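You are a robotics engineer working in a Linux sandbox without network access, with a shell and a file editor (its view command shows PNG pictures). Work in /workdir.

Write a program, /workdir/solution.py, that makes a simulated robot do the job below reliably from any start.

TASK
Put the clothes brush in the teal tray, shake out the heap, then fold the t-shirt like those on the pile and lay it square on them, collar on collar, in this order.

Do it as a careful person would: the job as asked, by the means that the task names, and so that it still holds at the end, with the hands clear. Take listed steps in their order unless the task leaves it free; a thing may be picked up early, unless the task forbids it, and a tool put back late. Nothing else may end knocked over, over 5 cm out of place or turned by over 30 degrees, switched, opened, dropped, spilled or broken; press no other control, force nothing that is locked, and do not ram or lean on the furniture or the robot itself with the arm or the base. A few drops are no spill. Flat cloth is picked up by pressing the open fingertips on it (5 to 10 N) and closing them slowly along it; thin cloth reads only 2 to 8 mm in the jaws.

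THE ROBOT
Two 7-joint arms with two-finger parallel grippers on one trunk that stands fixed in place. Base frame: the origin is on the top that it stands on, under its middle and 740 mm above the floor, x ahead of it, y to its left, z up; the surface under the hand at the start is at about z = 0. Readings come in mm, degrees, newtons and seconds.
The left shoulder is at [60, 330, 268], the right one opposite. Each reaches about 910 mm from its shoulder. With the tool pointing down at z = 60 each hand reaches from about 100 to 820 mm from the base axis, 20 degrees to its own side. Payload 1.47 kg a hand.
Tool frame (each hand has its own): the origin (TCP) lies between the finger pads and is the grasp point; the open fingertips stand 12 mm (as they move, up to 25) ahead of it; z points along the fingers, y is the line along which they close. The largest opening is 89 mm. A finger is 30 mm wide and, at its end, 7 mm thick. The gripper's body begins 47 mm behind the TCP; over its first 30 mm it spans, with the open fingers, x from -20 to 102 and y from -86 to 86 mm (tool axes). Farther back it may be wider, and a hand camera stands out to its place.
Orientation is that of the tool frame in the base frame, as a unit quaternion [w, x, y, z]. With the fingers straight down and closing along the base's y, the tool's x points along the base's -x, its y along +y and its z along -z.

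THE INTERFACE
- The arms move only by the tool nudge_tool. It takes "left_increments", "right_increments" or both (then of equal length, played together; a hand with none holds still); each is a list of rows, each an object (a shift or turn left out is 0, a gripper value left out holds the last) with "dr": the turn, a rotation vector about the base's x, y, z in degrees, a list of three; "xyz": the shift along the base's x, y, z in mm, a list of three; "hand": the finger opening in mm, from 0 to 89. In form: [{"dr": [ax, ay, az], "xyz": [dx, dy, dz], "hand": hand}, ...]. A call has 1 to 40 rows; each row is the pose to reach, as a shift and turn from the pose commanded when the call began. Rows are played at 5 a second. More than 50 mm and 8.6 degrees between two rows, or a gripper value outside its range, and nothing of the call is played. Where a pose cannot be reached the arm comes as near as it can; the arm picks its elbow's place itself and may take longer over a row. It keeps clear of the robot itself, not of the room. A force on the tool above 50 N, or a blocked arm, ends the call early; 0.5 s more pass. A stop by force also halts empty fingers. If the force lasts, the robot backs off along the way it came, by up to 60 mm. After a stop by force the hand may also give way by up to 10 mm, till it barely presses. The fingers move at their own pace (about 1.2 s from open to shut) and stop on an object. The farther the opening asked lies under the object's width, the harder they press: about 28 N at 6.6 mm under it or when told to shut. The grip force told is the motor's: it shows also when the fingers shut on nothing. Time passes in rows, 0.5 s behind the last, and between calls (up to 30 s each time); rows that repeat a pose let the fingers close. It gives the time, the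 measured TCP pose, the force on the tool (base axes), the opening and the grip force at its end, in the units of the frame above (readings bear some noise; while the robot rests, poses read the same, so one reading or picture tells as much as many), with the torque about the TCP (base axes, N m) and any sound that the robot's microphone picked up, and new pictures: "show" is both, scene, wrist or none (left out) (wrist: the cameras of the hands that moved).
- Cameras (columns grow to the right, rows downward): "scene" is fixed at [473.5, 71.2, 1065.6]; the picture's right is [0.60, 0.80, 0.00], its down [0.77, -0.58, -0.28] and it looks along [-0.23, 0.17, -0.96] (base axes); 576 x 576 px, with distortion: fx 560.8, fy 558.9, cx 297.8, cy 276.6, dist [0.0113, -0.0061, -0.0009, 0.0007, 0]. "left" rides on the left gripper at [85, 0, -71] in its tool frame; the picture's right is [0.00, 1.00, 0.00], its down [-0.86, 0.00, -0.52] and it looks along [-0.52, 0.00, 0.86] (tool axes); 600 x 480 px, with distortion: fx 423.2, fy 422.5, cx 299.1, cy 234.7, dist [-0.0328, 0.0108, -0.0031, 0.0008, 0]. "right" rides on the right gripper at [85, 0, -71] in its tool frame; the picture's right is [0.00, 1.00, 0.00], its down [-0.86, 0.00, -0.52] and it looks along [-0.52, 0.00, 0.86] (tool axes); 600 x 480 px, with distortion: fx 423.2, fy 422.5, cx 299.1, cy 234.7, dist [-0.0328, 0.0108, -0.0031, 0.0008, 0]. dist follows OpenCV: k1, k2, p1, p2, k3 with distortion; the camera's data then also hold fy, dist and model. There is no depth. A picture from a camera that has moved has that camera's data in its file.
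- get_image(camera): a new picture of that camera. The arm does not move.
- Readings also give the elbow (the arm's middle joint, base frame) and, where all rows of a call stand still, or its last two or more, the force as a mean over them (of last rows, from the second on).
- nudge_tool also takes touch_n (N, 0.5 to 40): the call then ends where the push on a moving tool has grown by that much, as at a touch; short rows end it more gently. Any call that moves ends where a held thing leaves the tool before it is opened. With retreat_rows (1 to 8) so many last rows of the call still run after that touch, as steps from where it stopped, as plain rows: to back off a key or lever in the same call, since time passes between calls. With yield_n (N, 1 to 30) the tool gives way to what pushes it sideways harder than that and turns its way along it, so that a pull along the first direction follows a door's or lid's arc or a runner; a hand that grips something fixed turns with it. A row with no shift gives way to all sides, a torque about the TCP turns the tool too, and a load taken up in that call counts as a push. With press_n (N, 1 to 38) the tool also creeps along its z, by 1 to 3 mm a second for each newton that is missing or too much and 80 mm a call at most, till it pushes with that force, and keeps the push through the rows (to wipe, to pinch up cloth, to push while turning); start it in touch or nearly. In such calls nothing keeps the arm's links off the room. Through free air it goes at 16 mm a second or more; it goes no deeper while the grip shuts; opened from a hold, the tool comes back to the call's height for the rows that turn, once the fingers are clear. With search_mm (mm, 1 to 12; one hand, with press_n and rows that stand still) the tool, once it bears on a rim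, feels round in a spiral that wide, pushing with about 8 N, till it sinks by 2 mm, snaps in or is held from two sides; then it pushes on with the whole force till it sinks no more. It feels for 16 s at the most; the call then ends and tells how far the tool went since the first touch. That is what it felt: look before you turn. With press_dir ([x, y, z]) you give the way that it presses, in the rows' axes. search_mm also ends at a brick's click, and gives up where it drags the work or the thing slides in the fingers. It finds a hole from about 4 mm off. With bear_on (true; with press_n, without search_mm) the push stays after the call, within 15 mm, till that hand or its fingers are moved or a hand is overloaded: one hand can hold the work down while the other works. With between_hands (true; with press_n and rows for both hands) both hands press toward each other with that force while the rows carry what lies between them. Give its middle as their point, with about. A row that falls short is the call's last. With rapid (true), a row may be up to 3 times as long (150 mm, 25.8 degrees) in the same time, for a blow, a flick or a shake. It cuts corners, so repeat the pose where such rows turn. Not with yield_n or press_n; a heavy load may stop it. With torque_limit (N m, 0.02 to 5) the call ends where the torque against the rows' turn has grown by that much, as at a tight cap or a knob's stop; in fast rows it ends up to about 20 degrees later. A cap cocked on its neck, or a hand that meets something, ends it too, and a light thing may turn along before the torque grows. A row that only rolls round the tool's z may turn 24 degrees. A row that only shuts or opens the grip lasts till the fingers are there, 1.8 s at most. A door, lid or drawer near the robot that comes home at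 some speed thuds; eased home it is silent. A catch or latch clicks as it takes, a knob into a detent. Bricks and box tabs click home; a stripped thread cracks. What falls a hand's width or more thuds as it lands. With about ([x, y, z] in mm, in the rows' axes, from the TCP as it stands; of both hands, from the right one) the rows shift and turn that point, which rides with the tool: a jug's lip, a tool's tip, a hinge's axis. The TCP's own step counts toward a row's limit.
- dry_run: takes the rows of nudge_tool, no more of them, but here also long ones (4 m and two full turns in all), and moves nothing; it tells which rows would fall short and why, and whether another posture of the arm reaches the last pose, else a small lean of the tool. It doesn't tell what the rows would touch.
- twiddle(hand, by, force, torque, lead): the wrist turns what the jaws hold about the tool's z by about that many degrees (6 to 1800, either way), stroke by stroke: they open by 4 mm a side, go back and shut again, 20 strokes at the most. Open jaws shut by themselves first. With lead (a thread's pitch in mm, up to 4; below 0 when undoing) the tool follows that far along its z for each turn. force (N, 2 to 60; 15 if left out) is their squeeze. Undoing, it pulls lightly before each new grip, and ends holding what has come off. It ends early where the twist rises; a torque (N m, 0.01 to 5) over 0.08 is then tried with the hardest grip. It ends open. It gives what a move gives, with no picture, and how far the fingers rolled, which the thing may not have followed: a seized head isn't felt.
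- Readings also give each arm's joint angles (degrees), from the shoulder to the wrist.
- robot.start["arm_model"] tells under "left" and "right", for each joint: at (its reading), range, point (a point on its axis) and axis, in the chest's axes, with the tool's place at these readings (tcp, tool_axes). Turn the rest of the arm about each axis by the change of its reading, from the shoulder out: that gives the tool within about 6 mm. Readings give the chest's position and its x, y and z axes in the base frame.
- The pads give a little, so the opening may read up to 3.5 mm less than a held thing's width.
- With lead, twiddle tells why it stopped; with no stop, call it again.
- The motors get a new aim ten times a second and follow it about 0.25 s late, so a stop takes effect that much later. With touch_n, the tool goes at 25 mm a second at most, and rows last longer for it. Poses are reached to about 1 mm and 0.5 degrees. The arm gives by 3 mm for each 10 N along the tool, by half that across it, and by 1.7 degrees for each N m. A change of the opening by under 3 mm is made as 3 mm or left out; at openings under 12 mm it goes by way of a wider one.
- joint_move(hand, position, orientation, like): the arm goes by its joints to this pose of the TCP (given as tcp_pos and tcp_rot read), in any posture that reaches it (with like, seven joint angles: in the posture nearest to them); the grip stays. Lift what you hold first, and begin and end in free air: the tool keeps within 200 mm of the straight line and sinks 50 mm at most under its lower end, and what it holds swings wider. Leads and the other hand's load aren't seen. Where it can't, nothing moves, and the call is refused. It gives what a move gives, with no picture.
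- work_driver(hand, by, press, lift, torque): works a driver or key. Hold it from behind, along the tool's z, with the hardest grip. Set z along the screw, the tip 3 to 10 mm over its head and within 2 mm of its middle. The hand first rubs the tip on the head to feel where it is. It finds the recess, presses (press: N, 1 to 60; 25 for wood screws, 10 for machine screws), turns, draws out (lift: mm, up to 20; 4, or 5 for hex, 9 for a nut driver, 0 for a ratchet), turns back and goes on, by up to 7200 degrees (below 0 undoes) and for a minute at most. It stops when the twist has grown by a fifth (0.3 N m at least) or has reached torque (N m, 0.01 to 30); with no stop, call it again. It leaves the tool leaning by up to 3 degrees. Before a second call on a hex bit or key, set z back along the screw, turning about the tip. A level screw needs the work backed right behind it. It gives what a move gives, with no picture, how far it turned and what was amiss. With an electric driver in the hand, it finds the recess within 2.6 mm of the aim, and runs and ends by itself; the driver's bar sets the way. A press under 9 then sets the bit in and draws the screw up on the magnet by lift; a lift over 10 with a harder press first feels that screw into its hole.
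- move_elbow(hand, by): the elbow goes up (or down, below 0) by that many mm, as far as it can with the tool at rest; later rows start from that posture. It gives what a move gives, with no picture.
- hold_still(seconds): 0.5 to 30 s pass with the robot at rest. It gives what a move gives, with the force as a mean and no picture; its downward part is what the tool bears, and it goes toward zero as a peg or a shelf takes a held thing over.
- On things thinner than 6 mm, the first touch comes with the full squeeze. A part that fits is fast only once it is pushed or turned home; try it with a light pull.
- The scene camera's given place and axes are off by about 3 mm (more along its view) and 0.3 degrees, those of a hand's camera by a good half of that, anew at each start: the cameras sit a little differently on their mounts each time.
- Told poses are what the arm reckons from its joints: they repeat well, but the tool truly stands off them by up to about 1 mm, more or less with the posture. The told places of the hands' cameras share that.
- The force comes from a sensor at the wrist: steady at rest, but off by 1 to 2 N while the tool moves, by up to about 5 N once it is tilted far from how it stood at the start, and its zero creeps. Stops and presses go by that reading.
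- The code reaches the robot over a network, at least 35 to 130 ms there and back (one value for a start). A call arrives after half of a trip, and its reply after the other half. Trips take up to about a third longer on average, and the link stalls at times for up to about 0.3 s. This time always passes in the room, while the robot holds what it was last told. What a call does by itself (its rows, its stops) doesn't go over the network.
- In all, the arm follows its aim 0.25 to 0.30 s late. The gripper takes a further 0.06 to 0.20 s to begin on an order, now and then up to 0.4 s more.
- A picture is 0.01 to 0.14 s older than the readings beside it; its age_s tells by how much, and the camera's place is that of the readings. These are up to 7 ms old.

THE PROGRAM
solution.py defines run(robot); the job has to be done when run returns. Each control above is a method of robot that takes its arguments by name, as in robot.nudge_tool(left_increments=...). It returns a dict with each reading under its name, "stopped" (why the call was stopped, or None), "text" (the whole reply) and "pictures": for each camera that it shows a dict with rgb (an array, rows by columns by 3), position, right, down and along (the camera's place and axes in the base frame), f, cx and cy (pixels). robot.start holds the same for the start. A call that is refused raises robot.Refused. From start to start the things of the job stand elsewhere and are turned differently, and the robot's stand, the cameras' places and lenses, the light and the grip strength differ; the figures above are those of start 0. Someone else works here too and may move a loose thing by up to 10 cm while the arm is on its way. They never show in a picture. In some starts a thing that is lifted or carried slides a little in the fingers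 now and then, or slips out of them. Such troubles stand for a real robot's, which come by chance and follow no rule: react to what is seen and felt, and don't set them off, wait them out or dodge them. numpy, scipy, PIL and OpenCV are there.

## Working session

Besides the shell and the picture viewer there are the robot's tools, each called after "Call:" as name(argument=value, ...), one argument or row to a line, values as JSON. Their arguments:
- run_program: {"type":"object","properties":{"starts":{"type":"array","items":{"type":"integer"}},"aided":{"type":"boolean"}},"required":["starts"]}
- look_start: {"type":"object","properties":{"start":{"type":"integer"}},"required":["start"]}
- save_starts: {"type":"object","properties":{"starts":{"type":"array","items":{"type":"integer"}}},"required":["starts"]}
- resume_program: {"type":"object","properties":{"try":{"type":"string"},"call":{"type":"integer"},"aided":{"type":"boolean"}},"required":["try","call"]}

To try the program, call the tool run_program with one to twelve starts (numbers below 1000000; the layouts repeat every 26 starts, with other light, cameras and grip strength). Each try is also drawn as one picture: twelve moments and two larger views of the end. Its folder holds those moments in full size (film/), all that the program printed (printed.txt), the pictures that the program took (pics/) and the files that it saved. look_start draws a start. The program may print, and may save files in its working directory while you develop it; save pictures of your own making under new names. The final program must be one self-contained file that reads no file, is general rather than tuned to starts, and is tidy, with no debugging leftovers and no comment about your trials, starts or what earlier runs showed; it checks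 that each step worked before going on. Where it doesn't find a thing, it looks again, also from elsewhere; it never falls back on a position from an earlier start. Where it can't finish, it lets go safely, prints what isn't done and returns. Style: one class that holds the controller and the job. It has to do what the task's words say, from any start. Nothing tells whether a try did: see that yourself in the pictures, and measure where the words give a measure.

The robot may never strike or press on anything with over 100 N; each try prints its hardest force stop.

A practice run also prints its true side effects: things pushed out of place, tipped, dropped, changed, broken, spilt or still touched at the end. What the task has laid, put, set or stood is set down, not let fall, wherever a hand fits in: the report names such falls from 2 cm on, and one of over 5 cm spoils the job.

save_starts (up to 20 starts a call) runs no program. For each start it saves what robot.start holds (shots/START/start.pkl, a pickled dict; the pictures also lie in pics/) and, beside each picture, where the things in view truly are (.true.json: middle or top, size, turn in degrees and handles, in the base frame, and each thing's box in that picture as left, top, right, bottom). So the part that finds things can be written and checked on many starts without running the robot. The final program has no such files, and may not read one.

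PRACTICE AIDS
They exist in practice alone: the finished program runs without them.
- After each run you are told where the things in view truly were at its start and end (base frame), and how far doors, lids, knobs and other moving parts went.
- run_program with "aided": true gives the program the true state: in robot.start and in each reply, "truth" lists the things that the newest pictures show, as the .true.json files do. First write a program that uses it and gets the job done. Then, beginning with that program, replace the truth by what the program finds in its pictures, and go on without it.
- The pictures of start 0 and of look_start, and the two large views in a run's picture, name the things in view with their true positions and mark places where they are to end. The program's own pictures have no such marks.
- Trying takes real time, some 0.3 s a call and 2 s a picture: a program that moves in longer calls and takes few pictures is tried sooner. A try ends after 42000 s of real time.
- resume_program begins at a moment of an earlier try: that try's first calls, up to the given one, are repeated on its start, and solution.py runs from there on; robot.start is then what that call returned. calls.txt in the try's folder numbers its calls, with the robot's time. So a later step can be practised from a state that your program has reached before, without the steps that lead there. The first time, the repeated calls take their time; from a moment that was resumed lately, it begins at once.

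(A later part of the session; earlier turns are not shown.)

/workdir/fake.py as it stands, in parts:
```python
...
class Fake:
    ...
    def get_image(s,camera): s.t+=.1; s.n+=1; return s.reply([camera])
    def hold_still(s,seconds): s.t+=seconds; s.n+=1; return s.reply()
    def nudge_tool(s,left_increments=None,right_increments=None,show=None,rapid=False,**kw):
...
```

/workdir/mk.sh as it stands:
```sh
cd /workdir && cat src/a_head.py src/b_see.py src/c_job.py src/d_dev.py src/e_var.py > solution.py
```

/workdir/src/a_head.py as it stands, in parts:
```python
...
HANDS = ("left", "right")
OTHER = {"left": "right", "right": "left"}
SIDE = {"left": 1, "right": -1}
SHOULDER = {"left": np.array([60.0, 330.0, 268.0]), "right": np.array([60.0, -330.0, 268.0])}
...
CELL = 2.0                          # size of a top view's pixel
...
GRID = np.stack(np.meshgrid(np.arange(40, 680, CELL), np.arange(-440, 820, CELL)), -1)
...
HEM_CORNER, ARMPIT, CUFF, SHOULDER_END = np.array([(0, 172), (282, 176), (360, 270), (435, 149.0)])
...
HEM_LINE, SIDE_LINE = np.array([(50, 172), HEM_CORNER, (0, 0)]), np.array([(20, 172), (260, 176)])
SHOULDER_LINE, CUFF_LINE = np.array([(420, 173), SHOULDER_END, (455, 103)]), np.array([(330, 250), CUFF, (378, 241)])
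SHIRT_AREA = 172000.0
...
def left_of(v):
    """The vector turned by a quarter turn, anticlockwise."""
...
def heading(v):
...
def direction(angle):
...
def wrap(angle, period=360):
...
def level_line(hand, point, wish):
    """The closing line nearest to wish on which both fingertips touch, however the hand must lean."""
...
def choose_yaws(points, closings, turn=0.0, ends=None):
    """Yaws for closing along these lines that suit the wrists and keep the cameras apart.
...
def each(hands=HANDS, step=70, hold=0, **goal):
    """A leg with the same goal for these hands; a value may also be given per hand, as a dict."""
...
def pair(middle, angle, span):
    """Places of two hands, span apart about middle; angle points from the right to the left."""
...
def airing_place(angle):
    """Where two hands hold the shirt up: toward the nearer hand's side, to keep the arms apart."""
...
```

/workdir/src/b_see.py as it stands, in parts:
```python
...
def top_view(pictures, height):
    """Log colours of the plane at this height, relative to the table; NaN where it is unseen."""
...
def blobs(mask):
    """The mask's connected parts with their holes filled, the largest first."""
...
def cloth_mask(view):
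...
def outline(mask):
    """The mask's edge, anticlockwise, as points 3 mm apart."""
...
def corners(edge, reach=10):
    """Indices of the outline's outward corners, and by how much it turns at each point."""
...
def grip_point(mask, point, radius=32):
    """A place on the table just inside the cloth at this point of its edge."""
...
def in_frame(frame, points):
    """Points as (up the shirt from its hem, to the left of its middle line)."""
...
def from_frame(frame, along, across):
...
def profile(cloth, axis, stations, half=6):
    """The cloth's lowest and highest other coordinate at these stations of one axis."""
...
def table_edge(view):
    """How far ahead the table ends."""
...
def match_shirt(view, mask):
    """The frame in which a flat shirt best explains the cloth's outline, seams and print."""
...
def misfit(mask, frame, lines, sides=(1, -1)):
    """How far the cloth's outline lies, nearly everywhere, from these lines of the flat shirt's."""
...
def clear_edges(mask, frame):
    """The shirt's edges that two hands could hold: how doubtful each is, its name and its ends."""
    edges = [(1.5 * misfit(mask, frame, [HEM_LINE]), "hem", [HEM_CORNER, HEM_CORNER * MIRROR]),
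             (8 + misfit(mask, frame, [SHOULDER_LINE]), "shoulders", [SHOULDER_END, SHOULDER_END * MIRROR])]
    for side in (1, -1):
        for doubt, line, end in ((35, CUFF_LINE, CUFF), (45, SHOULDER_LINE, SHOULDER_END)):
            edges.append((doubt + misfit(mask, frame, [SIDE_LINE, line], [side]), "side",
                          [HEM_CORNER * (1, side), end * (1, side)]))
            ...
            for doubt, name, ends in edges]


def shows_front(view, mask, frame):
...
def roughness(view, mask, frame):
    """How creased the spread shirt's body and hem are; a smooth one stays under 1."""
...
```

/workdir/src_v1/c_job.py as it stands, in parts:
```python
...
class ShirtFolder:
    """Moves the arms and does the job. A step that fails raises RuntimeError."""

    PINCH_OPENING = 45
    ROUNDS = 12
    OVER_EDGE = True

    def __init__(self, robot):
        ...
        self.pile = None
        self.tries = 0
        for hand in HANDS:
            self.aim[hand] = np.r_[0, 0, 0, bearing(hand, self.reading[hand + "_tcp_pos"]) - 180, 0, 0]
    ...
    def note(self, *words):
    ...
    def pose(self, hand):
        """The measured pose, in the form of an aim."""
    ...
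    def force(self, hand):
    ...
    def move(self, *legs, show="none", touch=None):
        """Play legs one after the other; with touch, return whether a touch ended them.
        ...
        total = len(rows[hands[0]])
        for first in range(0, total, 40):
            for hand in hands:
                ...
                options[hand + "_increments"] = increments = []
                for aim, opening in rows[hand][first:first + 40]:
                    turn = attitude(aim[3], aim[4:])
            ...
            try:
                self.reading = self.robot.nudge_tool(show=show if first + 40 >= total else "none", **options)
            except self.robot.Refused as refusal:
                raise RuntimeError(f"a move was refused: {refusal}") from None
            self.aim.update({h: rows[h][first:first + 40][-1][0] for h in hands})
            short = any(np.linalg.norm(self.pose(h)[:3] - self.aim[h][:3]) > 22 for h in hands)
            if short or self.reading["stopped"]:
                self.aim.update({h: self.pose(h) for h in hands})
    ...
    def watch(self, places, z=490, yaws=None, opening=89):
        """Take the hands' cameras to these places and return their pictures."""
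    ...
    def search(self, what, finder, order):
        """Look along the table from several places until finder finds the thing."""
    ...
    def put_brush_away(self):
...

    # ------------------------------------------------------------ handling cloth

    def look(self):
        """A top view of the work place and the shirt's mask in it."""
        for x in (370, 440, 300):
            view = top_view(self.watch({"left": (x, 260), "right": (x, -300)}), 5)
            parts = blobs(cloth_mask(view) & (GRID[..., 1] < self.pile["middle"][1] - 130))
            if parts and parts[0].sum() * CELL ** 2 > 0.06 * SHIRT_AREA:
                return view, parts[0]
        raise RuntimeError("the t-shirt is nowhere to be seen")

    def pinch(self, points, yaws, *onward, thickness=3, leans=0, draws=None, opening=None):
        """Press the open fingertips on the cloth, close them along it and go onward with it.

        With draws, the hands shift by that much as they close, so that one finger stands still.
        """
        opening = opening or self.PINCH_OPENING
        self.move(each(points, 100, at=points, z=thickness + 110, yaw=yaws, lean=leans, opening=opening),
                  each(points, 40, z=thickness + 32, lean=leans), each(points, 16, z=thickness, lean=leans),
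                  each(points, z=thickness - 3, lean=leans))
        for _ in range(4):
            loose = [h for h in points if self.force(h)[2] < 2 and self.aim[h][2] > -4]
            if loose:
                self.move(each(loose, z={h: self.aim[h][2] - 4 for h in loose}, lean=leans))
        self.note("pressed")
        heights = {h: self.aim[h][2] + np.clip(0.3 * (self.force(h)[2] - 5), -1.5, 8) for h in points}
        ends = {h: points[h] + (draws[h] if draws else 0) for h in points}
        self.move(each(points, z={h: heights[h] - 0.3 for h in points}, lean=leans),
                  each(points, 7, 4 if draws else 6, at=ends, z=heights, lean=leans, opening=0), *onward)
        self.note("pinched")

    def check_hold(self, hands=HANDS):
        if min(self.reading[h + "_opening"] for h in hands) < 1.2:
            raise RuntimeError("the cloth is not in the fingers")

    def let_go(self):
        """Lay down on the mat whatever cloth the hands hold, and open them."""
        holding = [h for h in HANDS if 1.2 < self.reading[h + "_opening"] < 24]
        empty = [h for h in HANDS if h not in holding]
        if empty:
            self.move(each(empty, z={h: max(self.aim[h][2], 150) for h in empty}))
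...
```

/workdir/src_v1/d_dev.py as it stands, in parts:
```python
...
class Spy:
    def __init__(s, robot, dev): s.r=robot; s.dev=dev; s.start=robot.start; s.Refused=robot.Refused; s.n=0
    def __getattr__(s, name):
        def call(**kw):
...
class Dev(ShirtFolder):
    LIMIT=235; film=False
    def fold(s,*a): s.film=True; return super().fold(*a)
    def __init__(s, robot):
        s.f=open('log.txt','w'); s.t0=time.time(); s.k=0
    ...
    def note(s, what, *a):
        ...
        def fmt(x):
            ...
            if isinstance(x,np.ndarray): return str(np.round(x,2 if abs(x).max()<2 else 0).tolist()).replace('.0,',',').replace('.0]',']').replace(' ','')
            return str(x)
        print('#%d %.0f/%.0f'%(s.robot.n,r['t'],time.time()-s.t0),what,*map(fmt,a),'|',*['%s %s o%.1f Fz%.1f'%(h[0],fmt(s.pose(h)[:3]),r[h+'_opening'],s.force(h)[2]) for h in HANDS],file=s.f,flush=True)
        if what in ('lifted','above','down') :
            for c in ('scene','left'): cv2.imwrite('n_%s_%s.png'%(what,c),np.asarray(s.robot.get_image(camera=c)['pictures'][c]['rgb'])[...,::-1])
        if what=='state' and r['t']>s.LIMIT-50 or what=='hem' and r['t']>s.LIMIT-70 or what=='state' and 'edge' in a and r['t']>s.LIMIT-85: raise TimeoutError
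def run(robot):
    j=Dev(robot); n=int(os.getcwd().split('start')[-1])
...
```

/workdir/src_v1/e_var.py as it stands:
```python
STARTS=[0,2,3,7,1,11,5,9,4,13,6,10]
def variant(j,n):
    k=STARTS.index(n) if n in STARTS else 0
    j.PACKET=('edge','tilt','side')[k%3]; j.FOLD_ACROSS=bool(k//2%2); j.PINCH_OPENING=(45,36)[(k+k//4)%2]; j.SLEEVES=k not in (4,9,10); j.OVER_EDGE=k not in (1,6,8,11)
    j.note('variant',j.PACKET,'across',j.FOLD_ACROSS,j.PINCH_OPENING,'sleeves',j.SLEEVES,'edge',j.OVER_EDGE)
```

View /workdir/tmp/m1.png

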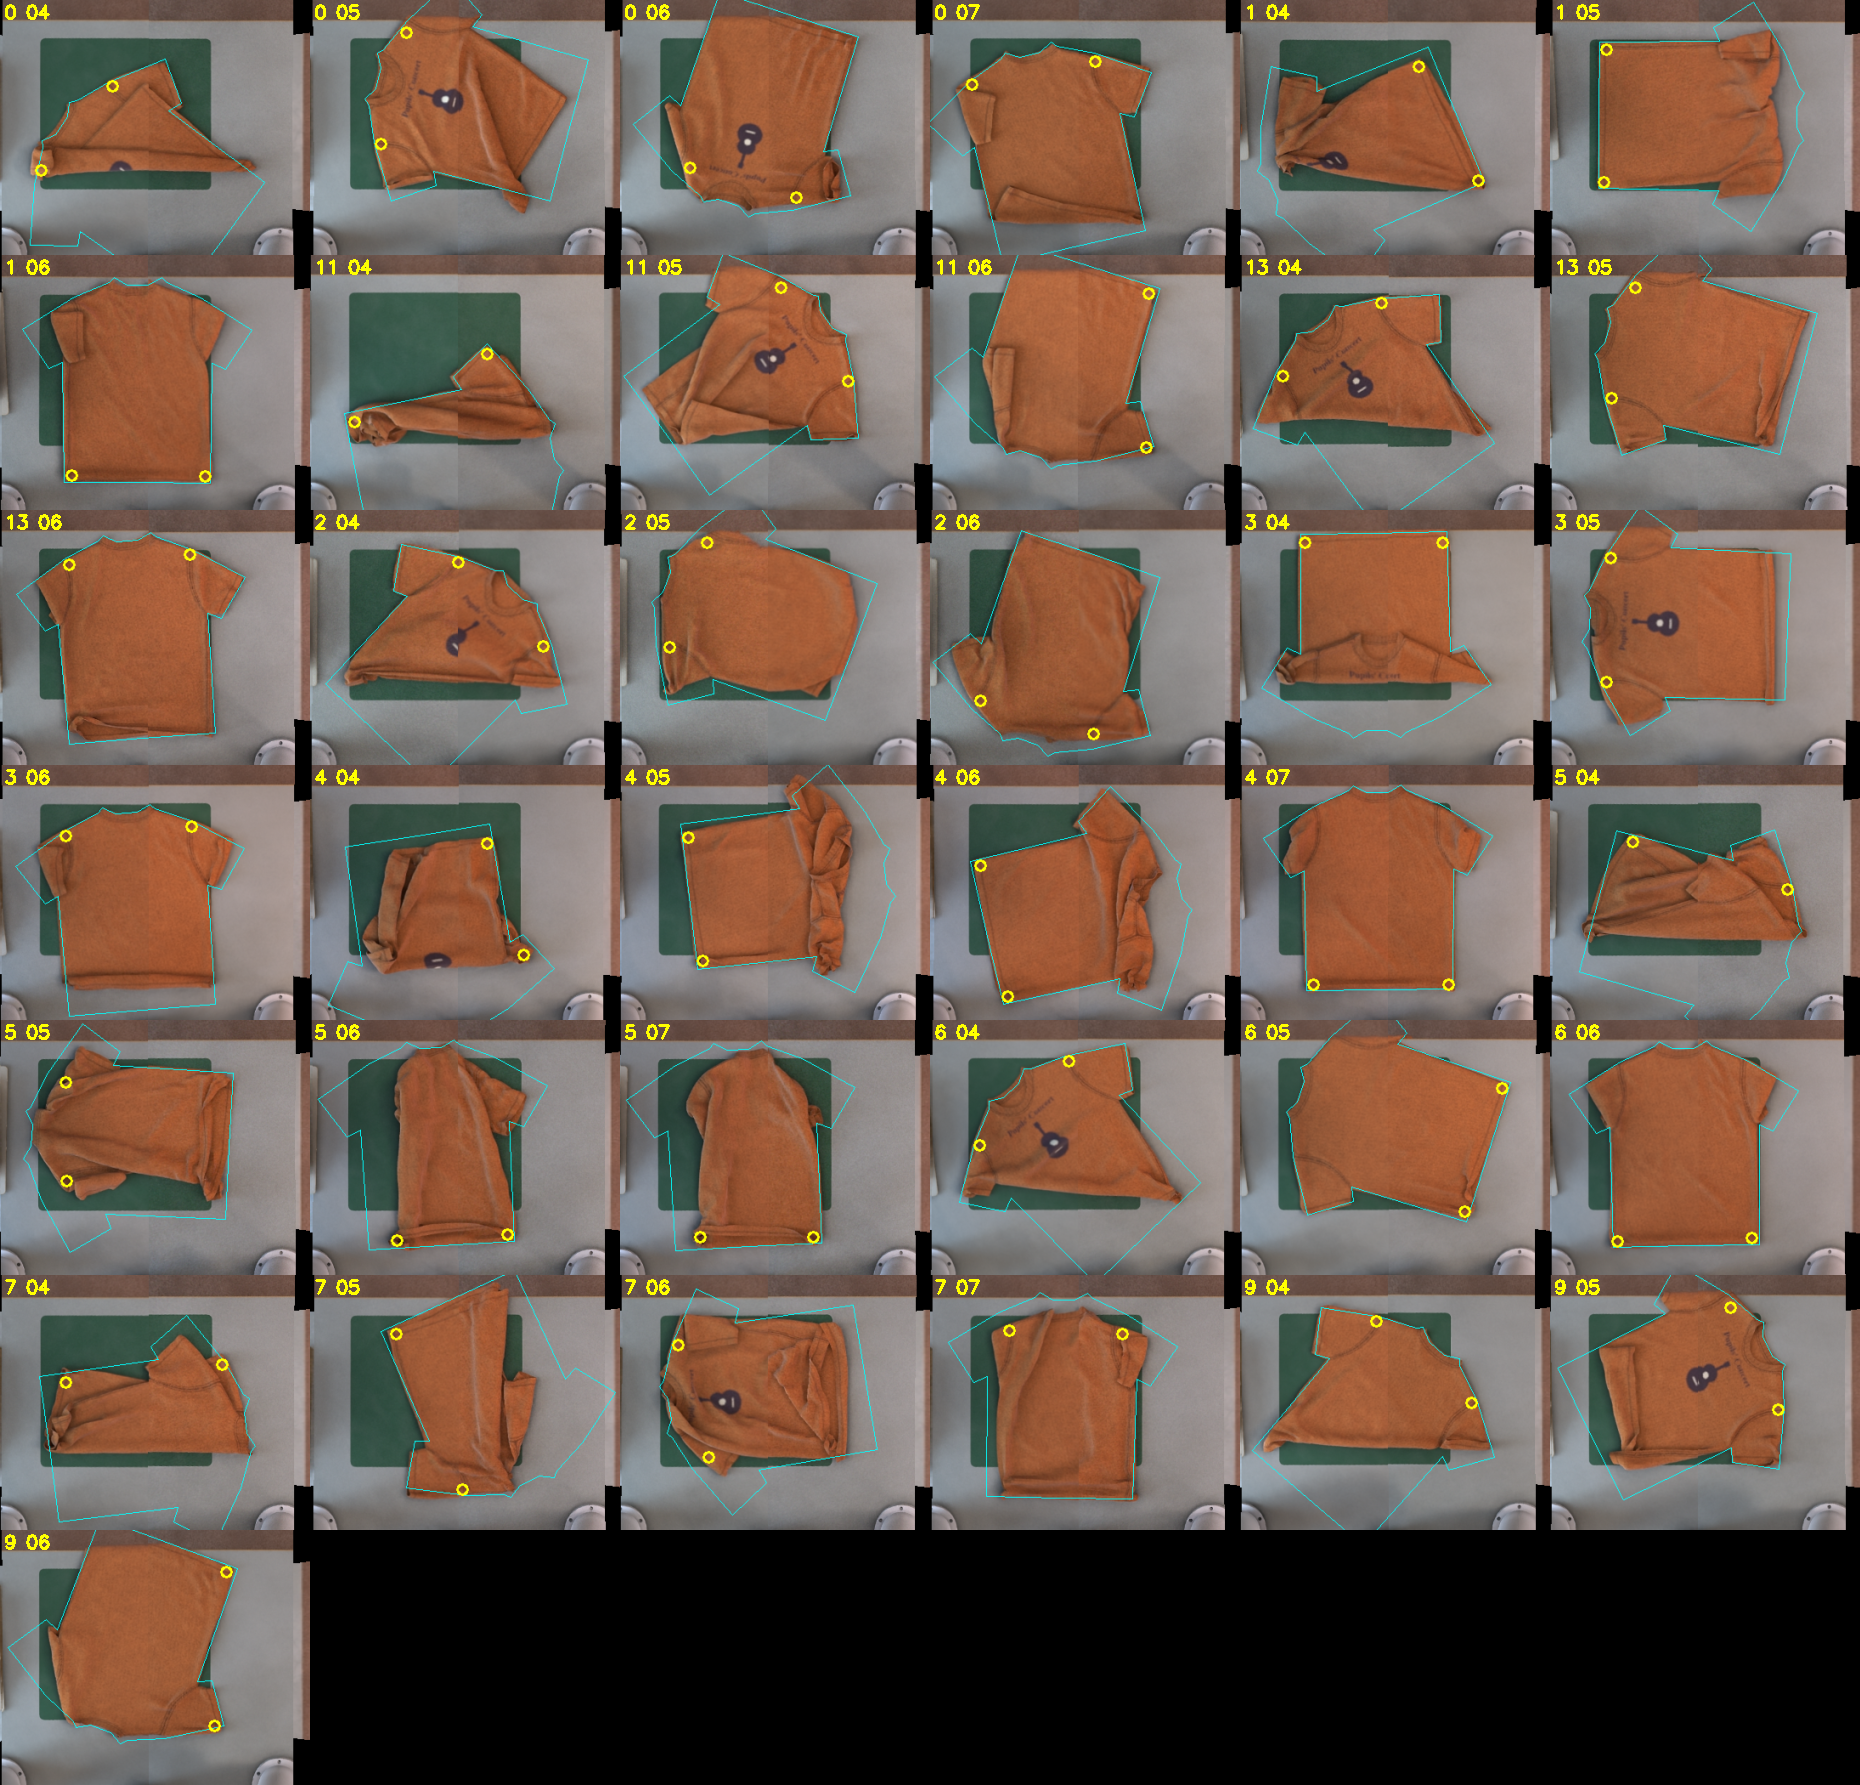

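```bash
cd /workdir && python3 - <<'E'
c=open('src/c_job.py').read()
head=c[:c.index('    # ------------------------------------------------------------ handling cloth')]
head=head.replace('''    PINCH_OPENING = 45
    ROUNDS = 12
    OVER_EDGE = True
''','''    ROWS = 30                         # the most rows in one call
    ROUNDS = 14
    STROKE = 45
    HEM_AT = 150
    SCOOP = "roll"
    BY_FOLD = False
    LAY_LEAN = 0
''').replace("        self.tries = 0\n","        self.edge = None              # how far ahead the table ends\n")
head=head.replace("range(0, total, 40)","range(0, total, self.ROWS)").replace("rows[hand][first:first + 40]:","rows[hand][first:first + self.ROWS]:")
head=head.replace('''            try:
                self.reading = self.robot.nudge_tool(show=show if first + 40 >= total else "none", **options)
            except self.robot.Refused as refusal:
                raise RuntimeError(f"a move was refused: {refusal}") from None
            self.aim.update({h: rows[h][first:first + 40][-1][0] for h in hands})
''','''            try:
                self.reading = self.robot.nudge_tool(show=show if first + self.ROWS >= total else "none", **options)
            except self.robot.Refused as refusal:
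                self.reading = self.robot.hold_still(seconds=0.5)
                self.aim.update({h: self.pose(h) for h in hands})
                raise RuntimeError(f"a move was refused: {refusal}") from None
            self.aim.update({h: rows[h][first:first + self.ROWS][-1][0] for h in hands})
''')
rest='''    # ------------------------------------------------------------ handling cloth

    def look(self):
        """A top view of the work place and the shirt's mask in it."""
        for x in (370, 440, 300):
            view = top_view(self.watch({"left": (x, 260), "right": (x, -300)}), 5)
            parts = blobs(cloth_mask(view) & (GRID[..., 1] < self.pile["middle"][1] - 130))
            if parts and parts[0].sum() * CELL ** 2 > 0.06 * SHIRT_AREA:
                self.edge = self.edge or table_edge(view)
                return view, parts[0]
        raise RuntimeError("the t-shirt is nowhere to be seen")

    def pinch(self, held, lines, yaws, *onward, thickness=3, opening=40):
        """Pinch flat cloth and go onward with it.

        Both fingertips press on it; one stays at the point held, the other slides up to it along the line.
        """
        middles = {h: held[h] - opening / 2 * lines[h] for h in held}
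        self.move(each(held, 100, at=middles, z=thickness + 110, yaw=yaws, opening=opening),
                  each(held, 40, z=thickness + 32), each(held, 16, z=thickness), each(held, z=thickness - 3))
        for _ in range(4):
            loose = [h for h in held if self.force(h)[2] < 2 and self.aim[h][2] > -4]
            if loose:
                self.move(each(loose, z={h: self.aim[h][2] - 4 for h in loose}))
        self.note("pressed")
        heights = {h: self.aim[h][2] + np.clip(0.3 * (self.force(h)[2] - 5), -1.5, 8) for h in held}
        self.move(each(held, z=heights), each(held, 7.5, 3, at=held, opening=0), *onward)
        self.note("pinched")

    def pinch_corner(self, hand, point, outward):
        """Pinch a corner or a tail of the heap across its width, and lift it a little."""
        lines = {hand: level_line(hand, point, left_of(outward))}
        held = {hand: point + 22 * lines[hand]}
        self.pinch(held, lines, choose_yaws(held, lines), each([hand], 40, z=110), opening=44)
        self.check_hold([hand])

    def check_hold(self, hands=HANDS):
        if min(self.reading[h + "_opening"] for h in hands) < 1.2:
            raise RuntimeError("the cloth is not in the fingers")

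    def release(self, onward, hands=HANDS, lean=0):
        """Open the fingers while going onward, and stroke the cloth's edge flat with them."""
        def at(way):
            return {h: self.aim[h][:2] + way * np.asarray(onward) for h in hands}

        self.move(each(hands, 7, at=at(20), lean=lean, opening=40), each(hands, 13, at=at(self.STROKE), lean=lean),
                  each(hands, 35, z={h: self.aim[h][2] + 65 for h in hands}, lean=lean))

    def let_go(self):
        """Lay down on the mat whatever cloth the hands hold, and open them."""
        holding = [h for h in HANDS if 1.2 < self.reading[h + "_opening"] < 24]
        empty = [h for h in HANDS if h not in holding]
        if empty:
            self.move(each(empty, z={h: max(self.aim[h][2], 150) for h in empty}))
            self.watch({h: (370, SIDE[h] * 400) for h in empty}, 380)
        if holding:
            span = min(np.linalg.norm(self.aim["left"][:2] - self.aim["right"][:2]), 500)
            span = span if len(holding) == 2 else 0
            self.move(each(holding, z=480), each(holding, at=pair((480, -20), 90, span)),
                      each(holding, 50, at=pair((290, -20), 90, span), z=15))
            self.release((-1, 0), holding)

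    # ------------------------------------------------------------ shaking out and spreading

    def hang_and_catch(self, hand):
        """Shake what one hand holds, trail it over the mat and pinch its far end with the other."""
        other, side = OTHER[hand], SIDE[hand]
        yaw = {"left": -90, "right": -270}
        self.move({hand: dict(z=200), other: dict(z=max(self.aim[other][2], 200), opening=89)},
                  {hand: dict(at=(390, -side * 60), z=640, yaw=yaw[hand]), "step": 80,
                   other: dict(at=(370, -side * 440), z=380, yaw=yaw[other])},
                  *[each([hand], 140, z=z) for z in (550, 640, 550, 640)],
                  each([hand], 50, at=(390, -20 - side * 130), z=595),
                  each([hand], 55, at=(390, -20 + side * 80), z=350),
                  {hand: dict(at=(390, -20 + side * 300), z=190), "step": 55,
                   other: dict(at=(370, -20 - side * 230), z=395)}, show="wrist")
        self.check_hold([hand])
        holder = self.aim[hand][:2]
        view = top_view([self.reading["pictures"][other]], 6)
        parts = blobs(cloth_mask(view) & (side * GRID[..., 1] < side * holder[1] - 90))
        if not parts:
            raise RuntimeError("no end of the t-shirt lies on the table")
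        cloth = GRID[parts[0]]
        point = grip_point(parts[0], cloth[np.linalg.norm(cloth - holder, axis=1).argmax()])
        self.note("tail", view, parts[0], [point])
        self.pinch_corner(other, point, point - holder)

    def shake_out(self, mask):
        """Lift the heap by a corner, shake it, work round to holding two far ends, and lay it down."""
        edge = outline(mask)
        indices, turn = corners(edge, 7)
        corner = edge[max(indices, key=lambda i: turn[i] - 200 * (not 170 < edge[i][0] < 585))]
        hand, point = "right" if corner[1] < 120 else "left", grip_point(mask, corner)
        self.pinch_corner(hand, point, corner - point)
        self.hang_and_catch(hand)
        self.hang_and_catch(OTHER[hand])
        span = np.linalg.norm(self.aim["left"][:3] - self.aim["right"][:3])
        self.move(each(z=200), each(step=80, hold=1, at=pair(airing_place(90), 90, span), z=490))
        self.lay(self.stretch(90, span))

    def stretch(self, angle, span):
        """Draw the raised hands apart until the cloth between them is taut; return their span."""
        while True:
            self.check_hold()
            pull = (self.force("right") - self.force("left"))[:2] @ direction(angle) / 2
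            self.note("stretch", round(span), round(pull, 1))
            if pull > 1.8 or span > 600:
                return span - min(6 + 3 * pull, 25)
            span += 30 if pull < 0.5 else 18
            self.move(each(at=pair(airing_place(angle), angle, span)))

    def lay(self, span, middle=-20, near=None):
        """Shake what both hands hold and draw it onto the table over the far edge."""
        beside = 330 - span / 2 - abs(middle)
        near = near or max(195, 60 + np.sqrt(max(215 ** 2 - beside ** 2, 0)))

        def at(x, z, step, hold=0):
            return each(step=step, hold=hold, at=pair((x, middle), 90, span), z=z)

        self.move(at(470, 510, 140), at(350, 470, 140, 1), at(470, 510, 140, 1), at(350, 470, 140, 1),
                  at(600, 490, 70), at(680, 440, 60), at(680, 230, 70, 1), at(near + 170, 95, 55), at(near, 7, 40))
        self.check_hold()
        self.release((-1, 0))

    def lay_sideways(self, span, angle, end):
        """Lay what both hands hold along the table, so that the held edge runs away from the robot."""
        way = -1 if angle > 90 else 1

        def at(y, z, step):
            return each(step=step, at=pair((385, way * y), angle, span), z=z)

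        self.move(at(-250, 490, 60), at(end - 130, 150, 55), at(end, 7, 40))
        self.check_hold()
        self.release((0, way))

    def lift_edge(self, mask, ends, angle):
        """Pinch an edge's ends (per hand), raise it, turn it to this angle and stretch it; return the span."""
        points = {h: grip_point(mask, ends[h]) for h in HANDS}
        line = points["left"] - points["right"]
        inward = left_of(line) * np.sign(left_of(line) @ (GRID[mask].mean(0) - points["left"]))
        lines = {h: level_line(h, points[h], inward) for h in HANDS}
        held = {h: points[h] + 14 * lines[h] for h in HANDS}
        middle, line = (held["left"] + held["right"]) / 2, held["left"] - held["right"]
        turn, span = wrap(angle - heading(line)), np.linalg.norm(line)
        yaws = choose_yaws(held, lines, turn, pair((250, -20), angle, span))
        raising = [each(step=80, at=pair(middle + k * (airing_place(angle) - middle), angle - (1 - k) * turn, span),
                        z=130 + 360 * k, yaw={h: yaws[h] + k * turn for h in HANDS}) for k in np.linspace(0, 1, 5)]
        self.pinch(held, lines, yaws, *raising, each(hold=1))
        return self.stretch(angle, span)

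    @staticmethod
    def assignments(ends):
        """The ways to give an edge's two ends to the hands without crossing the arms."""
        ways = sorted((dict(zip(HANDS, order)) for order in (ends, ends[::-1])),
                      key=lambda way: way["right"][1] - way["left"][1])
        return [w for w in ways if abs(wrap(heading(w["left"] - w["right"]) - 90)) < 112
                and all(140 < np.linalg.norm(w[h] - SHOULDER[h][:2]) < 790 for h in HANDS)]

    def regrasp(self, view, mask, frame, name, ends):
        """Lift the shirt by this edge and lay it down again; return the edge, if it was of no use to repeat.

        It comes to lie face down by its hem only with its left side in the left hand. If the hands
        cannot take it so, it is laid sideways, from where they can take it either way round.
        """
        ways = self.assignments(ends)
        if name == "side":
            self.lay(self.lift_edge(mask, ways[0], 90))
            return name
        face_up = shows_front(view, mask, frame)
        for way in ways:
            if (in_frame(frame, way["left"])[1] > 0) != face_up:
                self.lay(self.lift_edge(mask, way, 90), 0, self.HEM_AT if name == "hem" else 160)
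                return name
        angle = 180 if ways[0]["left"][0] < ways[0]["right"][0] else 0
        self.lay_sideways(self.lift_edge(mask, ways[0], angle), angle, 175 if name == "hem" else 215)
        return None if name == "hem" else name

    def lies_open(self, view, mask, frame, patience):
        """Whether the shirt lies flat and face down, with its hem toward the robot."""
        return (frame[1][0] > 0.985 and abs(frame[0][1]) < 50 and not shows_front(view, mask, frame)
                and misfit(mask, frame, [HEM_LINE, SIDE_LINE, SHOULDER_LINE]) < 15 * patience
                and roughness(view, mask, frame) < patience)

    def spread_out(self):
        """Shake out the heap and regrasp the shirt until it lies open; return its mask and frame."""
        last, regrasps = None, np.inf
        for count in range(self.ROUNDS):
            view, mask = self.look()
            frame = match_shirt(view, mask)
            doubt, name, ends = min(((doubt + 25 * (name == last), name, ends)
                                     for doubt, name, ends in clear_edges(mask, frame) if self.assignments(ends)),
                                    key=lambda edge: edge[0], default=(np.inf, None, []))
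            self.note("state", view, mask, ends, name, np.round(doubt), frame)
            if count and self.lies_open(view, mask, frame, max(1, 0.6 + count / 10)):
                return mask, frame
            try:
                if doubt > 80 or regrasps > 5:
                    self.shake_out(mask)
                    last, regrasps = None, 0
                else:
                    regrasps += 1
                    last = self.regrasp(view, mask, frame, name, ends)
            except RuntimeError as trouble:
                self.note("trouble", trouble)
                self.let_go()
        raise RuntimeError("the t-shirt does not lie open")

    # ------------------------------------------------------------ folding

    @staticmethod
    def outermost(mask, frame, side, low, high):
        """The point of the cloth that lies farthest to one side, between two heights."""
        cloth = in_frame(frame, GRID[mask])
        cloth = cloth[(cloth[:, 0] > low) & (cloth[:, 0] < high)]
        return from_frame(frame, *cloth[(side * cloth[:, 1]).argmax()])

    def turn_over(self, held, inward, ways, landing, **pinch):
        """Pinch these points, carry each its way inward in an arc, and stroke it flat there."""
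        lines = {h: inward for h in held}
        arc = [each(held, 45, at={h: held[h] + inward * ways[h] / 2 * (1 - np.cos(angle)) for h in held},
                    z={h: landing + 0.38 * ways[h] * np.sin(angle) for h in held})
               for angle in np.radians((35, 70, 105, 140, 165, 180))]
        self.pinch(held, lines, choose_yaws(held, lines), *arc, **pinch)
        self.release(inward, held)

    def fold_in(self, mask, frame, side, tips, landing):
        """Fold the cloth at these points of its edge (per hand) in over the pile's side line."""
        inward = -side * left_of(frame[1])
        held = {h: grip_point(mask, tip) + 14 * inward for h, tip in tips.items()}
        ways = {h: max(2 * side * in_frame(frame, held[h])[1] - self.pile["width"] - 16, 20) for h in held}
        self.turn_over(held, inward, ways, landing)

    def fold_sides(self, mask, frame):
        """Fold both sides in, sleeves and all; return the mask of the strip."""
        for hand, landing in zip(HANDS, (9, 12)):
            side = SIDE[hand]
            tips = {hand: self.outermost(mask, frame, side, 300, 440),
                    OTHER[hand]: from_frame(frame, *HEM_CORNER * (1, side) + (-8, side * 8))}
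            self.fold_in(mask, frame, side, tips, landing)
            view, mask = self.look()
            self.note("side", view, mask, [], frame)
        for hand in HANDS * 2:
            tip = self.outermost(mask, frame, SIDE[hand], 0, 500)
            if abs(in_frame(frame, tip)[1]) > self.pile["width"] / 2 + 22:
                self.fold_in(mask, frame, SIDE[hand], {hand: tip}, 14)
                view, mask = self.look()
                self.note("tucked", view, mask, [], frame)
        return mask

    def fold_in_half(self, mask, frame):
        """Lay the hem on the shoulders."""
        cloth = in_frame(frame, GRID[mask])
        right, left = np.nanmedian(profile(cloth, 0, (20, 30, 40)), 0)
        middle, half = (left + right) / 2, max((left - right) / 2 - 22, 72)
        stations = {h: middle + SIDE[h] * half for h in HANDS}
        hem = np.nanmedian(profile(cloth, 1, range(-70, 71, 14))[:, 0])
        edges = {h: profile(cloth, 1, [stations[h]], 12)[0, 0] for h in HANDS}
        grips = {h: max(edges[h], hem) + 26 for h in HANDS}
        self.turn_over({h: from_frame(frame, grips[h], stations[h]) for h in HANDS}, frame[1],
                       {h: 462 + (edges[h] + hem) / 2 - 2 * grips[h] for h in HANDS}, 16, thickness=6, opening=44)

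    def scoop(self, held, outward, yaws, opening):
        """Rest one fingertip of each hand on the folded shirt and bring the other up to it from below."""
        def leg(gap, step, rise=0):
            wish = {}
            for hand in HANDS:
                on_table = min(gap, (self.edge + 6 - held[hand][0]) / outward[0]) if outward[0] > 0 else gap
                most = np.interp(held[hand][0], (570, 595), (30, 22))
                slope = min(np.degrees(np.arcsin(min(9.5 / (on_table + 7), 1))), most)
                slope = 22 if self.SCOOP == "const" else slope
                run, fall = direction(slope)
                z = max(8, (on_table + 7) * fall - 1.5) - gap / 2 * fall - (gap - 18) ** 2 / 440
                wish[hand] = dict(at=held[hand] + outward * gap / 2 * run, z=z + rise, yaw=yaws[hand],
                                  lean=-slope * outward, opening=gap if rise > 100 or gap < opening else None)
            return {**wish, "step": step}

        self.move(leg(opening, 100, 120), leg(opening, 40, 30), leg(opening, 15, 3), leg(opening, 15))
        self.note("pressed")
        gaps = np.arange(opening - 6, 11, -6)
        self.move(*[leg(gap, 15) for gap in gaps[:len(gaps) // 2]])
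        self.note("half")
        last = leg(7, 15)
        for hand in HANDS:
            last[hand]["opening"] = 0
        self.move(*[leg(gap, 15) for gap in gaps[len(gaps) // 2:]], {**last, "hold": 2})
        self.note("scooped")
        return {h: last[h]["lean"] for h in HANDS}

    def stack(self, frame):
        """Take the folded shirt by its shoulders and lay it face up on the pile."""
        self.pile = self.search("pile", self.see_pile, (545, 620, 470))
        view, mask = self.look()
        self.note("packet", view, mask, [], frame)
        cloth, up = in_frame(frame, GRID[mask]), frame[1]
        right, left = np.nanmedian(profile(cloth, 0, range(270, 430, 15)), 0)
        middle, half = (left + right) / 2, max((left - right) / 2 - 22, 76)
        fold = np.nanmedian(profile(cloth, 1, middle + np.arange(-70, 71, 20))[:, 0])
        ends = profile(cloth, 1, middle + np.array([-half, half]), 16)[:, 1]
        grip = min(436, (self.edge - 8 - frame[0][0]) / up[0])
        top, pivot, sign = 476, fold, 1
        opening = np.clip(ends.max() + 8 - grip, 52, 76)
        if self.BY_FOLD:
            grip, pivot, sign, opening = fold + 32, top, -1, 46
        depth, across = abs(grip - pivot), heading(left_of(up))
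        held = pair(from_frame(frame, grip, middle), across, 2 * half)
        axis, angle = self.pile["axis"], heading(left_of(self.pile["axis"]))
        far = self.pile["middle"] + sign * axis * (top - fold) / 2
        yaws = choose_yaws(held, {h: up for h in HANDS}, wrap(angle - across), pair(far, angle, 2 * half))
        self.note("plan", fold, ends, grip, middle, half, self.edge, opening)
        leans = self.scoop(held, sign * up, yaws, opening)
        peel = [each(step=40, at=pair(from_frame(frame, pivot + sign * depth * c, middle), across, 2 * half),
                     z=12 + depth * s, lean={h: leans[h] * c for h in HANDS})
                for c, s in ((0.94, 0.2), (0.6, 0.68), (0.15, 0.95), (0.05, 1.3))]
        self.move(peel[0])
        self.note("raised")
        self.move(*peel[1:])
        self.check_hold()
        self.note("lifted")
        yaws = {h: yaws[h] + wrap(angle - across) for h in HANDS}
        lean = self.LAY_LEAN * sign * axis

        def over(back, height, step, hold=0):
            return each(step=step, hold=hold, at=pair(far - sign * back * axis, angle, 2 * half), z=50 + height,
                        yaw=yaws, lean=lean * max(back, 0) / depth)

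        self.move(over(-22, depth + 40, 40, 3))
        self.note("above")
        self.move(over(-22, depth - 12, 20), over(0.5 * depth, 0.58 * depth, 30), over(0.82 * depth, 0.22 * depth, 30),
                  over(depth - 8, 14, 15))
        self.note("down")
        self.release(-sign * axis, lean=lean)
        self.watch({"right": (370, -100)}, 350)
        self.note("final", top_view(self.watch({"left": (400, 545)}, 450), 65), None, [], (self.pile["middle"], axis))

    def run(self):
        try:
            self.put_brush_away()
            mask, frame = self.spread_out()
            self.fold_in_half(self.fold_sides(mask, frame), frame)
            self.stack(frame)
        except RuntimeError as trouble:
            self.note("trouble", trouble)
            print("Not done:", trouble)
            self.let_go()


def run(robot):
    ShirtFolder(robot).run()
'''
open('src/c_job.py','w').write(head+rest)
b=open('src/b_see.py').read()
b=b.replace('(1.5 * misfit(mask, frame, [HEM_LINE]), "hem"','(2 * misfit(mask, frame, [HEM_LINE]) - 16, "hem"')
open('src/b_see.py','w').write(b)
d=open('src/d_dev.py').read()
d=d.replace("    LIMIT=235; film=False\n    def fold(s,*a): s.film=True; return super().fold(*a)\n","""    LIMIT=190; film=False
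    def fold_sides(s,*a): s.film=True; return super().fold_sides(*a)
    def release(s,*a,**k):
        f=s.film; s.film=True
        if not f: s.robot.shot()
        super().release(*a,**k); s.film=f
    def lies_open(s,view,mask,frame,p):
        late=s.reading['t']>s.LIMIT
        s.note('open?',int(shows_front(view,mask,frame)),[round(misfit(mask,frame,[l])) for l in (HEM_LINE,SIDE_LINE,SHOULDER_LINE)],round(roughness(view,mask,frame),1))
        ok=super().lies_open(view,mask,frame,2.5 if s.reading['t']>s.LIMIT-28 else p)
        if late and not ok: raise TimeoutError
        return ok
    def shake_out(s,mask):
        if s.reading['t']>s.LIMIT-70: raise TimeoutError
        super().shake_out(mask)
""")
d=d.replace("""        if what=='state' and r['t']>s.LIMIT-50 or what=='hem' and r['t']>s.LIMIT-70 or what=='state' and 'edge' in a and r['t']>s.LIMIT-85: raise TimeoutError
""","")
d=d.replace("    def __getattr__(s, name):","""    def shot(s):
        p=s.get_image(camera='left')['pictures']['left']; cv2.imwrite('f%03d_l.jpg'%s.n,np.asarray(p['rgb'])[...,::-1])
    def __getattr__(s, name):""")
d=d.replace("        return str(x)\n","        return '%.1f'%x if isinstance(x,float) else str(x)\n")
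d=d.replace("            return str(x)\n","            return '%.1f'%x if isinstance(x,float) else str(x)\n")
open('src/d_dev.py','w').write(d)
open('src/e_var.py','w').write('''STARTS=[8,12,14,16,10,15,18,20,17,19,24,25]
def variant(j,n):
    k=STARTS.index(n) if n in STARTS else 0
    j.HEM_AT,j.SCOOP,j.BY_FOLD=[(195,'roll',0),(150,'roll',0),(150,'const',0),(195,'roll',0),(150,'roll',1),(150,'roll',0),(195,'roll',0),(150,'const',0),(150,'roll',0),(150,'roll',1),(195,'roll',0),(150,'roll',0)][k]
    j.STROKE=(40,54)[k%2]; j.LAY_LEAN=(0,22)[k//3%2] if not j.BY_FOLD else 0
    j.note('variant',j.HEM_AT,j.SCOOP,j.BY_FOLD,j.STROKE,j.LAY_LEAN)
''')
E
sh mk.sh && for s in 8 12 14 10; do echo "== $s"; python3 tm.py $s 1 flat; cut -c1-200 tmp/mock_start$s/log.txt | tail -22; done 2>&1 | head -120
```

```text
== 8
robot time 175.0999999999987
#33 102/14 pinched | l [400,155,490] o4.0 Fz0.0 r [400,-195,490] o4.0 Fz-0.0
#33 102/14 stretch 350 1.3 | l [400,155,490] o4.0 Fz0.0 r [400,-195,490] o4.0 Fz-0.0
#34 103/14 stretch 368 3.1 | l [400,164,490] o4.0 Fz0.0 r [400,-204,490] o4.0 Fz-0.0
#38 115/17 state v07 shoulders 43.0 ([390,225] [-0.06,-1]) | l [370,260,490] o89.0 Fz0.0 r [370,-300,490] o89.0 Fz0.0
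#38 115/17 open? 1 (77 72 35) 0.0 | l [370,260,490] o89.0 Fz0.0 r [370,-300,490] o89.0 Fz0.0
#39 118/17 pressed | l [246,-204,0] o40.0 Fz29.7 r [520,-228,0] o40.0 Fz11.9
#40 122/17 pinched | l [400,118,490] o4.0 Fz-0.0 r [400,-158,490] o4.0 Fz0.0
#40 122/17 stretch 276 3.7 | l [400,118,490] o4.0 Fz-0.0 r [400,-158,490] o4.0 Fz0.0
#44 134/20 state v08 shoulders 67.0 ([626,19] [-1,0.02]) | l [370,260,490] o89.0 Fz0.0 r [370,-300,490] o89.0 Fz0.0
#44 134/20 open? 1 (80 56 34) 0.1 | l [370,260,490] o89.0 Fz0.0 r [370,-300,490] o89.0 Fz0.0
#45 138/20 pressed | l [188,145,0] o40.0 Fz34.2 r [186,-121,0] o40.0 Fz29.5
#46 142/20 pinched | l [400,113,490] o4.0 Fz0.0 r [400,-153,490] o4.0 Fz-0.0
#46 142/20 stretch 266 1.5 | l [400,113,490] o4.0 Fz0.0 r [400,-153,490] o4.0 Fz-0.0
#47 143/20 stretch 284 3.3 | l [400,122,490] o4.0 Fz0.0 r [400,-162,490] o4.0 Fz-0.0
#51 155/23 state v09 shoulders 71.0 ([580,23] [-1,-0.03]) | l [370,260,490] o89.0 Fz0.0 r [370,-300,490] o89.0 Fz0.0
#51 155/23 open? 1 (79 59 38) 0.4 | l [370,260,490] o89.0 Fz0.0 r [370,-300,490] o89.0 Fz0.0
#52 159/23 pressed | l [171,130,0] o40.0 Fz36.3 r [170,-133,0] o40.0 Fz36.1
#53 163/23 pinched | l [400,112,490] o4.0 Fz0.0 r [400,-152,490] o4.0 Fz-0.0
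#53 163/23 stretch 264 2.7 | l [400,112,490] o4.0 Fz0.0 r [400,-152,490] o4.0 Fz-0.0
#57 175/25 state v10 shoulders 87.0 ([562,35] [-1,-0.03]) | l [370,260,490] o89.0 Fz0.0 r [370,-300,490] o89.0 Fz0.0
#57 175/25 open? 1 (105 91 54) 0.4 | l [370,260,490] o89.0 Fz0.0 r [370,-300,490] o89.0 Fz0.0
timeout
== 12
robot time 170.89999999999884
#34 101/15 pinched | l [540,-100,490] o4.0 Fz-0.0 r [260,-100,490] o4.0 Fz0.0
#34 101/15 stretch 280 2.1 | l [540,-100,490] o4.0 Fz-0.0 r [260,-100,490] o4.0 Fz0.0
#38 109/17 state v07 hem 22.0 ([367,-198] [0.05,1]) | l [370,260,490] o89.0 Fz0.0 r [370,-300,490] o89.0 Fz0.0
#38 109/17 open? 0 (19 6 54) 0.7 | l [370,260,490] o89.0 Fz0.0 r [370,-300,490] o89.0 Fz0.0
#39 112/17 pressed | l [227,-178,0] o40.0 Fz10.4 r [521,-182,0] o40.0 Fz11.8
#40 117/17 pinched | l [400,127,490] o4.0 Fz0.0 r [400,-167,490] o4.0 Fz-0.0
#40 117/17 stretch 294 1.3 | l [400,127,490] o4.0 Fz0.0 r [400,-167,490] o4.0 Fz-0.0
#41 117/17 stretch 312 3.1 | l [400,136,490] o4.0 Fz0.0 r [400,-176,490] o4.0 Fz-0.0
#45 130/20 state v08 shoulders 32.0 ([138,3] [1,-0]) | l [370,260,490] o89.0 Fz0.0 r [370,-300,490] o89.0 Fz0.0
#45 130/20 open? 0 (39 7 24) 0.5 | l [370,260,490] o89.0 Fz0.0 r [370,-300,490] o89.0 Fz0.0
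#46 133/20 pressed | l [558,145,0] o40.0 Fz10.4 r [554,-142,0] o40.0 Fz8.7
#47 138/20 pinched | l [400,123,490] o4.0 Fz0.0 r [400,-163,490] o4.0 Fz-0.0
#47 138/20 stretch 286 1.3 | l [400,123,490] o4.0 Fz0.0 r [400,-163,490] o4.0 Fz-0.0
#48 139/20 stretch 304 3.1 | l [400,132,490] o4.0 Fz0.0 r [400,-172,490] o4.0 Fz-0.0
#52 151/23 state v09 shoulders 46.0 ([618,-4] [-1,0.02]) | l [370,260,490] o89.0 Fz0.0 r [370,-300,490] o89.0 Fz0.0
#52 151/23 open? 1 (59 16 13) 0.2 | l [370,260,490] o89.0 Fz0.0 r [370,-300,490] o89.0 Fz0.0
#53 154/23 pressed | l [180,151,-0] o40.0 Fz31.2 r [185,-143,0] o40.0 Fz22.1
#54 159/23 pinched | l [400,127,490] o4.0 Fz0.0 r [400,-167,490] o4.0 Fz-0.0
#54 159/23 stretch 293 2.0 | l [400,127,490] o4.0 Fz0.0 r [400,-167,490] o4.0 Fz-0.0
#58 171/25 state v10 shoulders 57.0 ([593,-8] [-1,0.02]) | l [370,260,490] o89.0 Fz0.0 r [370,-300,490] o89.0 Fz0.0
#58 171/25 open? 1 (68 26 24) 0.0 | l [370,260,490] o89.0 Fz0.0 r [370,-300,490] o89.0 Fz0.0
timeout
== 14
robot time 199.29999999999748
#41 126/18 pressed | l [557,201,0] o40.0 Fz8.9 r [586,-114,0] o40.0 Fz13.4
#42 131/18 pinched | l [242,60,490] o4.0 Fz0.0 r [558,60,490] o4.0 Fz-0.0
#42 131/18 stretch 317 2.9 | l [242,60,490] o4.0 Fz0.0 r [558,60,490] o4.0 Fz-0.0
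#46 139/20 state v09 hem 20.0 ([385,-162] [0.09,1]) | l [370,260,490] o89.0 Fz0.0 r [370,-300,490] o89.0 Fz0.0
#46 139/20 open? 0 (18 7 60) 0.5 | l [370,260,490] o89.0 Fz0.0 r [370,-300,490] o89.0 Fz0.0
#47 142/20 pressed | l [229,-137,0] o40.0 Fz14.8 r [536,-149,0] o40.0 Fz17.8
#48 147/21 pinched | l [400,134,490] o4.0 Fz-0.0 r [400,-174,490] o4.0 Fz0.0
#48 147/21 stretch 307 3.4 | l [400,134,490] o4.0 Fz-0.0 r [400,-174,490] o4.0 Fz0.0
#52 158/23 state v10 shoulders 12.0 ([95,0] [1,-0.05]) | l [370,260,490] o89.0 Fz0.0 r [370,-300,490] o89.0 Fz0.0
#52 158/23 open? 0 (70 38 4) 0.4 | l [370,260,490] o89.0 Fz0.0 r [370,-300,490] o89.0 Fz0.0
#53 162/23 pressed | l [531,126,0] o40.0 Fz7.4 r [516,-163,0] o40.0 Fz8.7
#54 167/24 pinched | l [400,125,490] o4.0 Fz0.0 r [400,-165,490] o4.0 Fz-0.0
#54 167/24 stretch 290 1.7 | l [400,125,490] o4.0 Fz0.0 r [400,-165,490] o4.0 Fz-0.0
#55 167/24 stretch 308 3.5 | l [400,134,490] o4.0 Fz0.0 r [400,-174,490] o4.0 Fz-0.0
#59 179/26 state v11 shoulders 50.0 ([622,8] [-1,-0.03]) | l [370,260,490] o89.0 Fz0.0 r [370,-300,490] o89.0 Fz0.0
#59 179/26 open? 1 (60 17 17) 0.0 | l [370,260,490] o89.0 Fz0.0 r [370,-300,490] o89.0 Fz0.0
#60 183/26 pressed | l [181,147,0] o40.0 Fz31.2 r [187,-140,0] o40.0 Fz22.1
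#61 187/27 pinched | l [400,123,490] o4.0 Fz0.0 r [400,-163,490] o4.0 Fz-0.0
#61 187/27 stretch 287 2.4 | l [400,123,490] o4.0 Fz0.0 r [400,-163,490] o4.0 Fz-0.0
#65 199/29 state v12 shoulders 49.0 ([604,1] [-1,-0.03]) | l [370,260,490] o89.0 Fz0.0 r [370,-300,490] o89.0 Fz0.0
#65 199/29 open? 1 (66 23 16) 0.4 | l [370,260,490] o89.0 Fz0.0 r [370,-300,490] o89.0 Fz0.0
timeout
== 10
robot time 183.89999999999827
#35 108/16 stretch 451 2.9 | l [400,206,490] o4.0 Fz-0.0 r [400,-246,490] o4.0 Fz0.0
#39 120/18 state v08 shoulders 118.0 ([76,-143] [0.87,0.5]) | l [370,260,490] o89.0 Fz0.0 r [370,-300,490] o89.0 Fz0.0
#39 120/18 open? 1 (305 270 110) 0.3 | l [370,260,490] o89.0 Fz0.0 r [370,-300,490] o89.0 Fz0.0
#40 123/18 pressed | l [370,260,490] o89.0 Fz0.0 r [281,-205,0] o44.0 Fz19.3
#41 126/18 pinched | l [370,260,490] o89.0 Fz0.0 r [301,-214,110] o4.0 Fz0.0
#42 132/19 tail v09 | l [370,210,395] o89.0 Fz0.0 r [390,-320,190] o4.0 Fz0.0
#43 136/19 pressed | l [412,93,0] o44.0 Fz29.7 r [390,-320,190] o4.0 Fz0.0
#44 139/20 pinched | l [390,95,110] o4.0 Fz0.4 r [390,-320,190] o4.0 Fz-0.4
#46 146/21 tail v10 | l [390,280,190] o4.0 Fz0.0 r [370,-250,395] o89.0 Fz0.0
#47 150/22 pressed | l [390,280,190] o4.0 Fz0.0 r [401,-106,0] o44.0 Fz20.8
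#48 152/22 pinched | l [390,280,190] o4.0 Fz0.0 r [423,-105,110] o4.0 Fz0.0
#49 154/22 stretch 395 0.0 | l [400,177,490] o4.0 Fz0.0 r [400,-217,490] o4.0 Fz0.0
#50 155/22 stretch 425 0.0 | l [400,192,490] o4.0 Fz0.0 r [400,-232,490] o4.0 Fz0.0
#51 156/22 stretch 455 2.6 | l [400,207,490] o4.0 Fz-0.0 r [400,-247,490] o4.0 Fz0.0
#55 168/25 state v11 shoulders 26.0 ([120,178] [0.79,-0.62]) | l [370,260,490] o89.0 Fz0.0 r [370,-300,490] o89.0 Fz0.0
#55 168/25 open? 1 (271 265 18) 0.4 | l [370,260,490] o89.0 Fz0.0 r [370,-300,490] o89.0 Fz0.0
#56 171/25 pressed | l [551,31,0] o40.0 Fz7.4 r [363,-217,0] o40.0 Fz13.3
#57 175/25 pinched | l [556,-100,490] o4.0 Fz-0.0 r [244,-100,490] o4.0 Fz0.0
#57 175/25 stretch 312 2.6 | l [556,-100,490] o4.0 Fz-0.0 r [244,-100,490] o4.0 Fz0.0
#61 184/27 state v12 side 96.0 ([471,-222] [-0.45,0.89]) | l [370,260,490] o89.0 Fz0.0 r [370,-300,490] o89.0 Fz0.0
#61 184/27 open? 1 (105 76 77) 0.4 | l [370,260,490] o89.0 Fz0.0 r [370,-300,490] o89.0 Fz0.0
timeout
```

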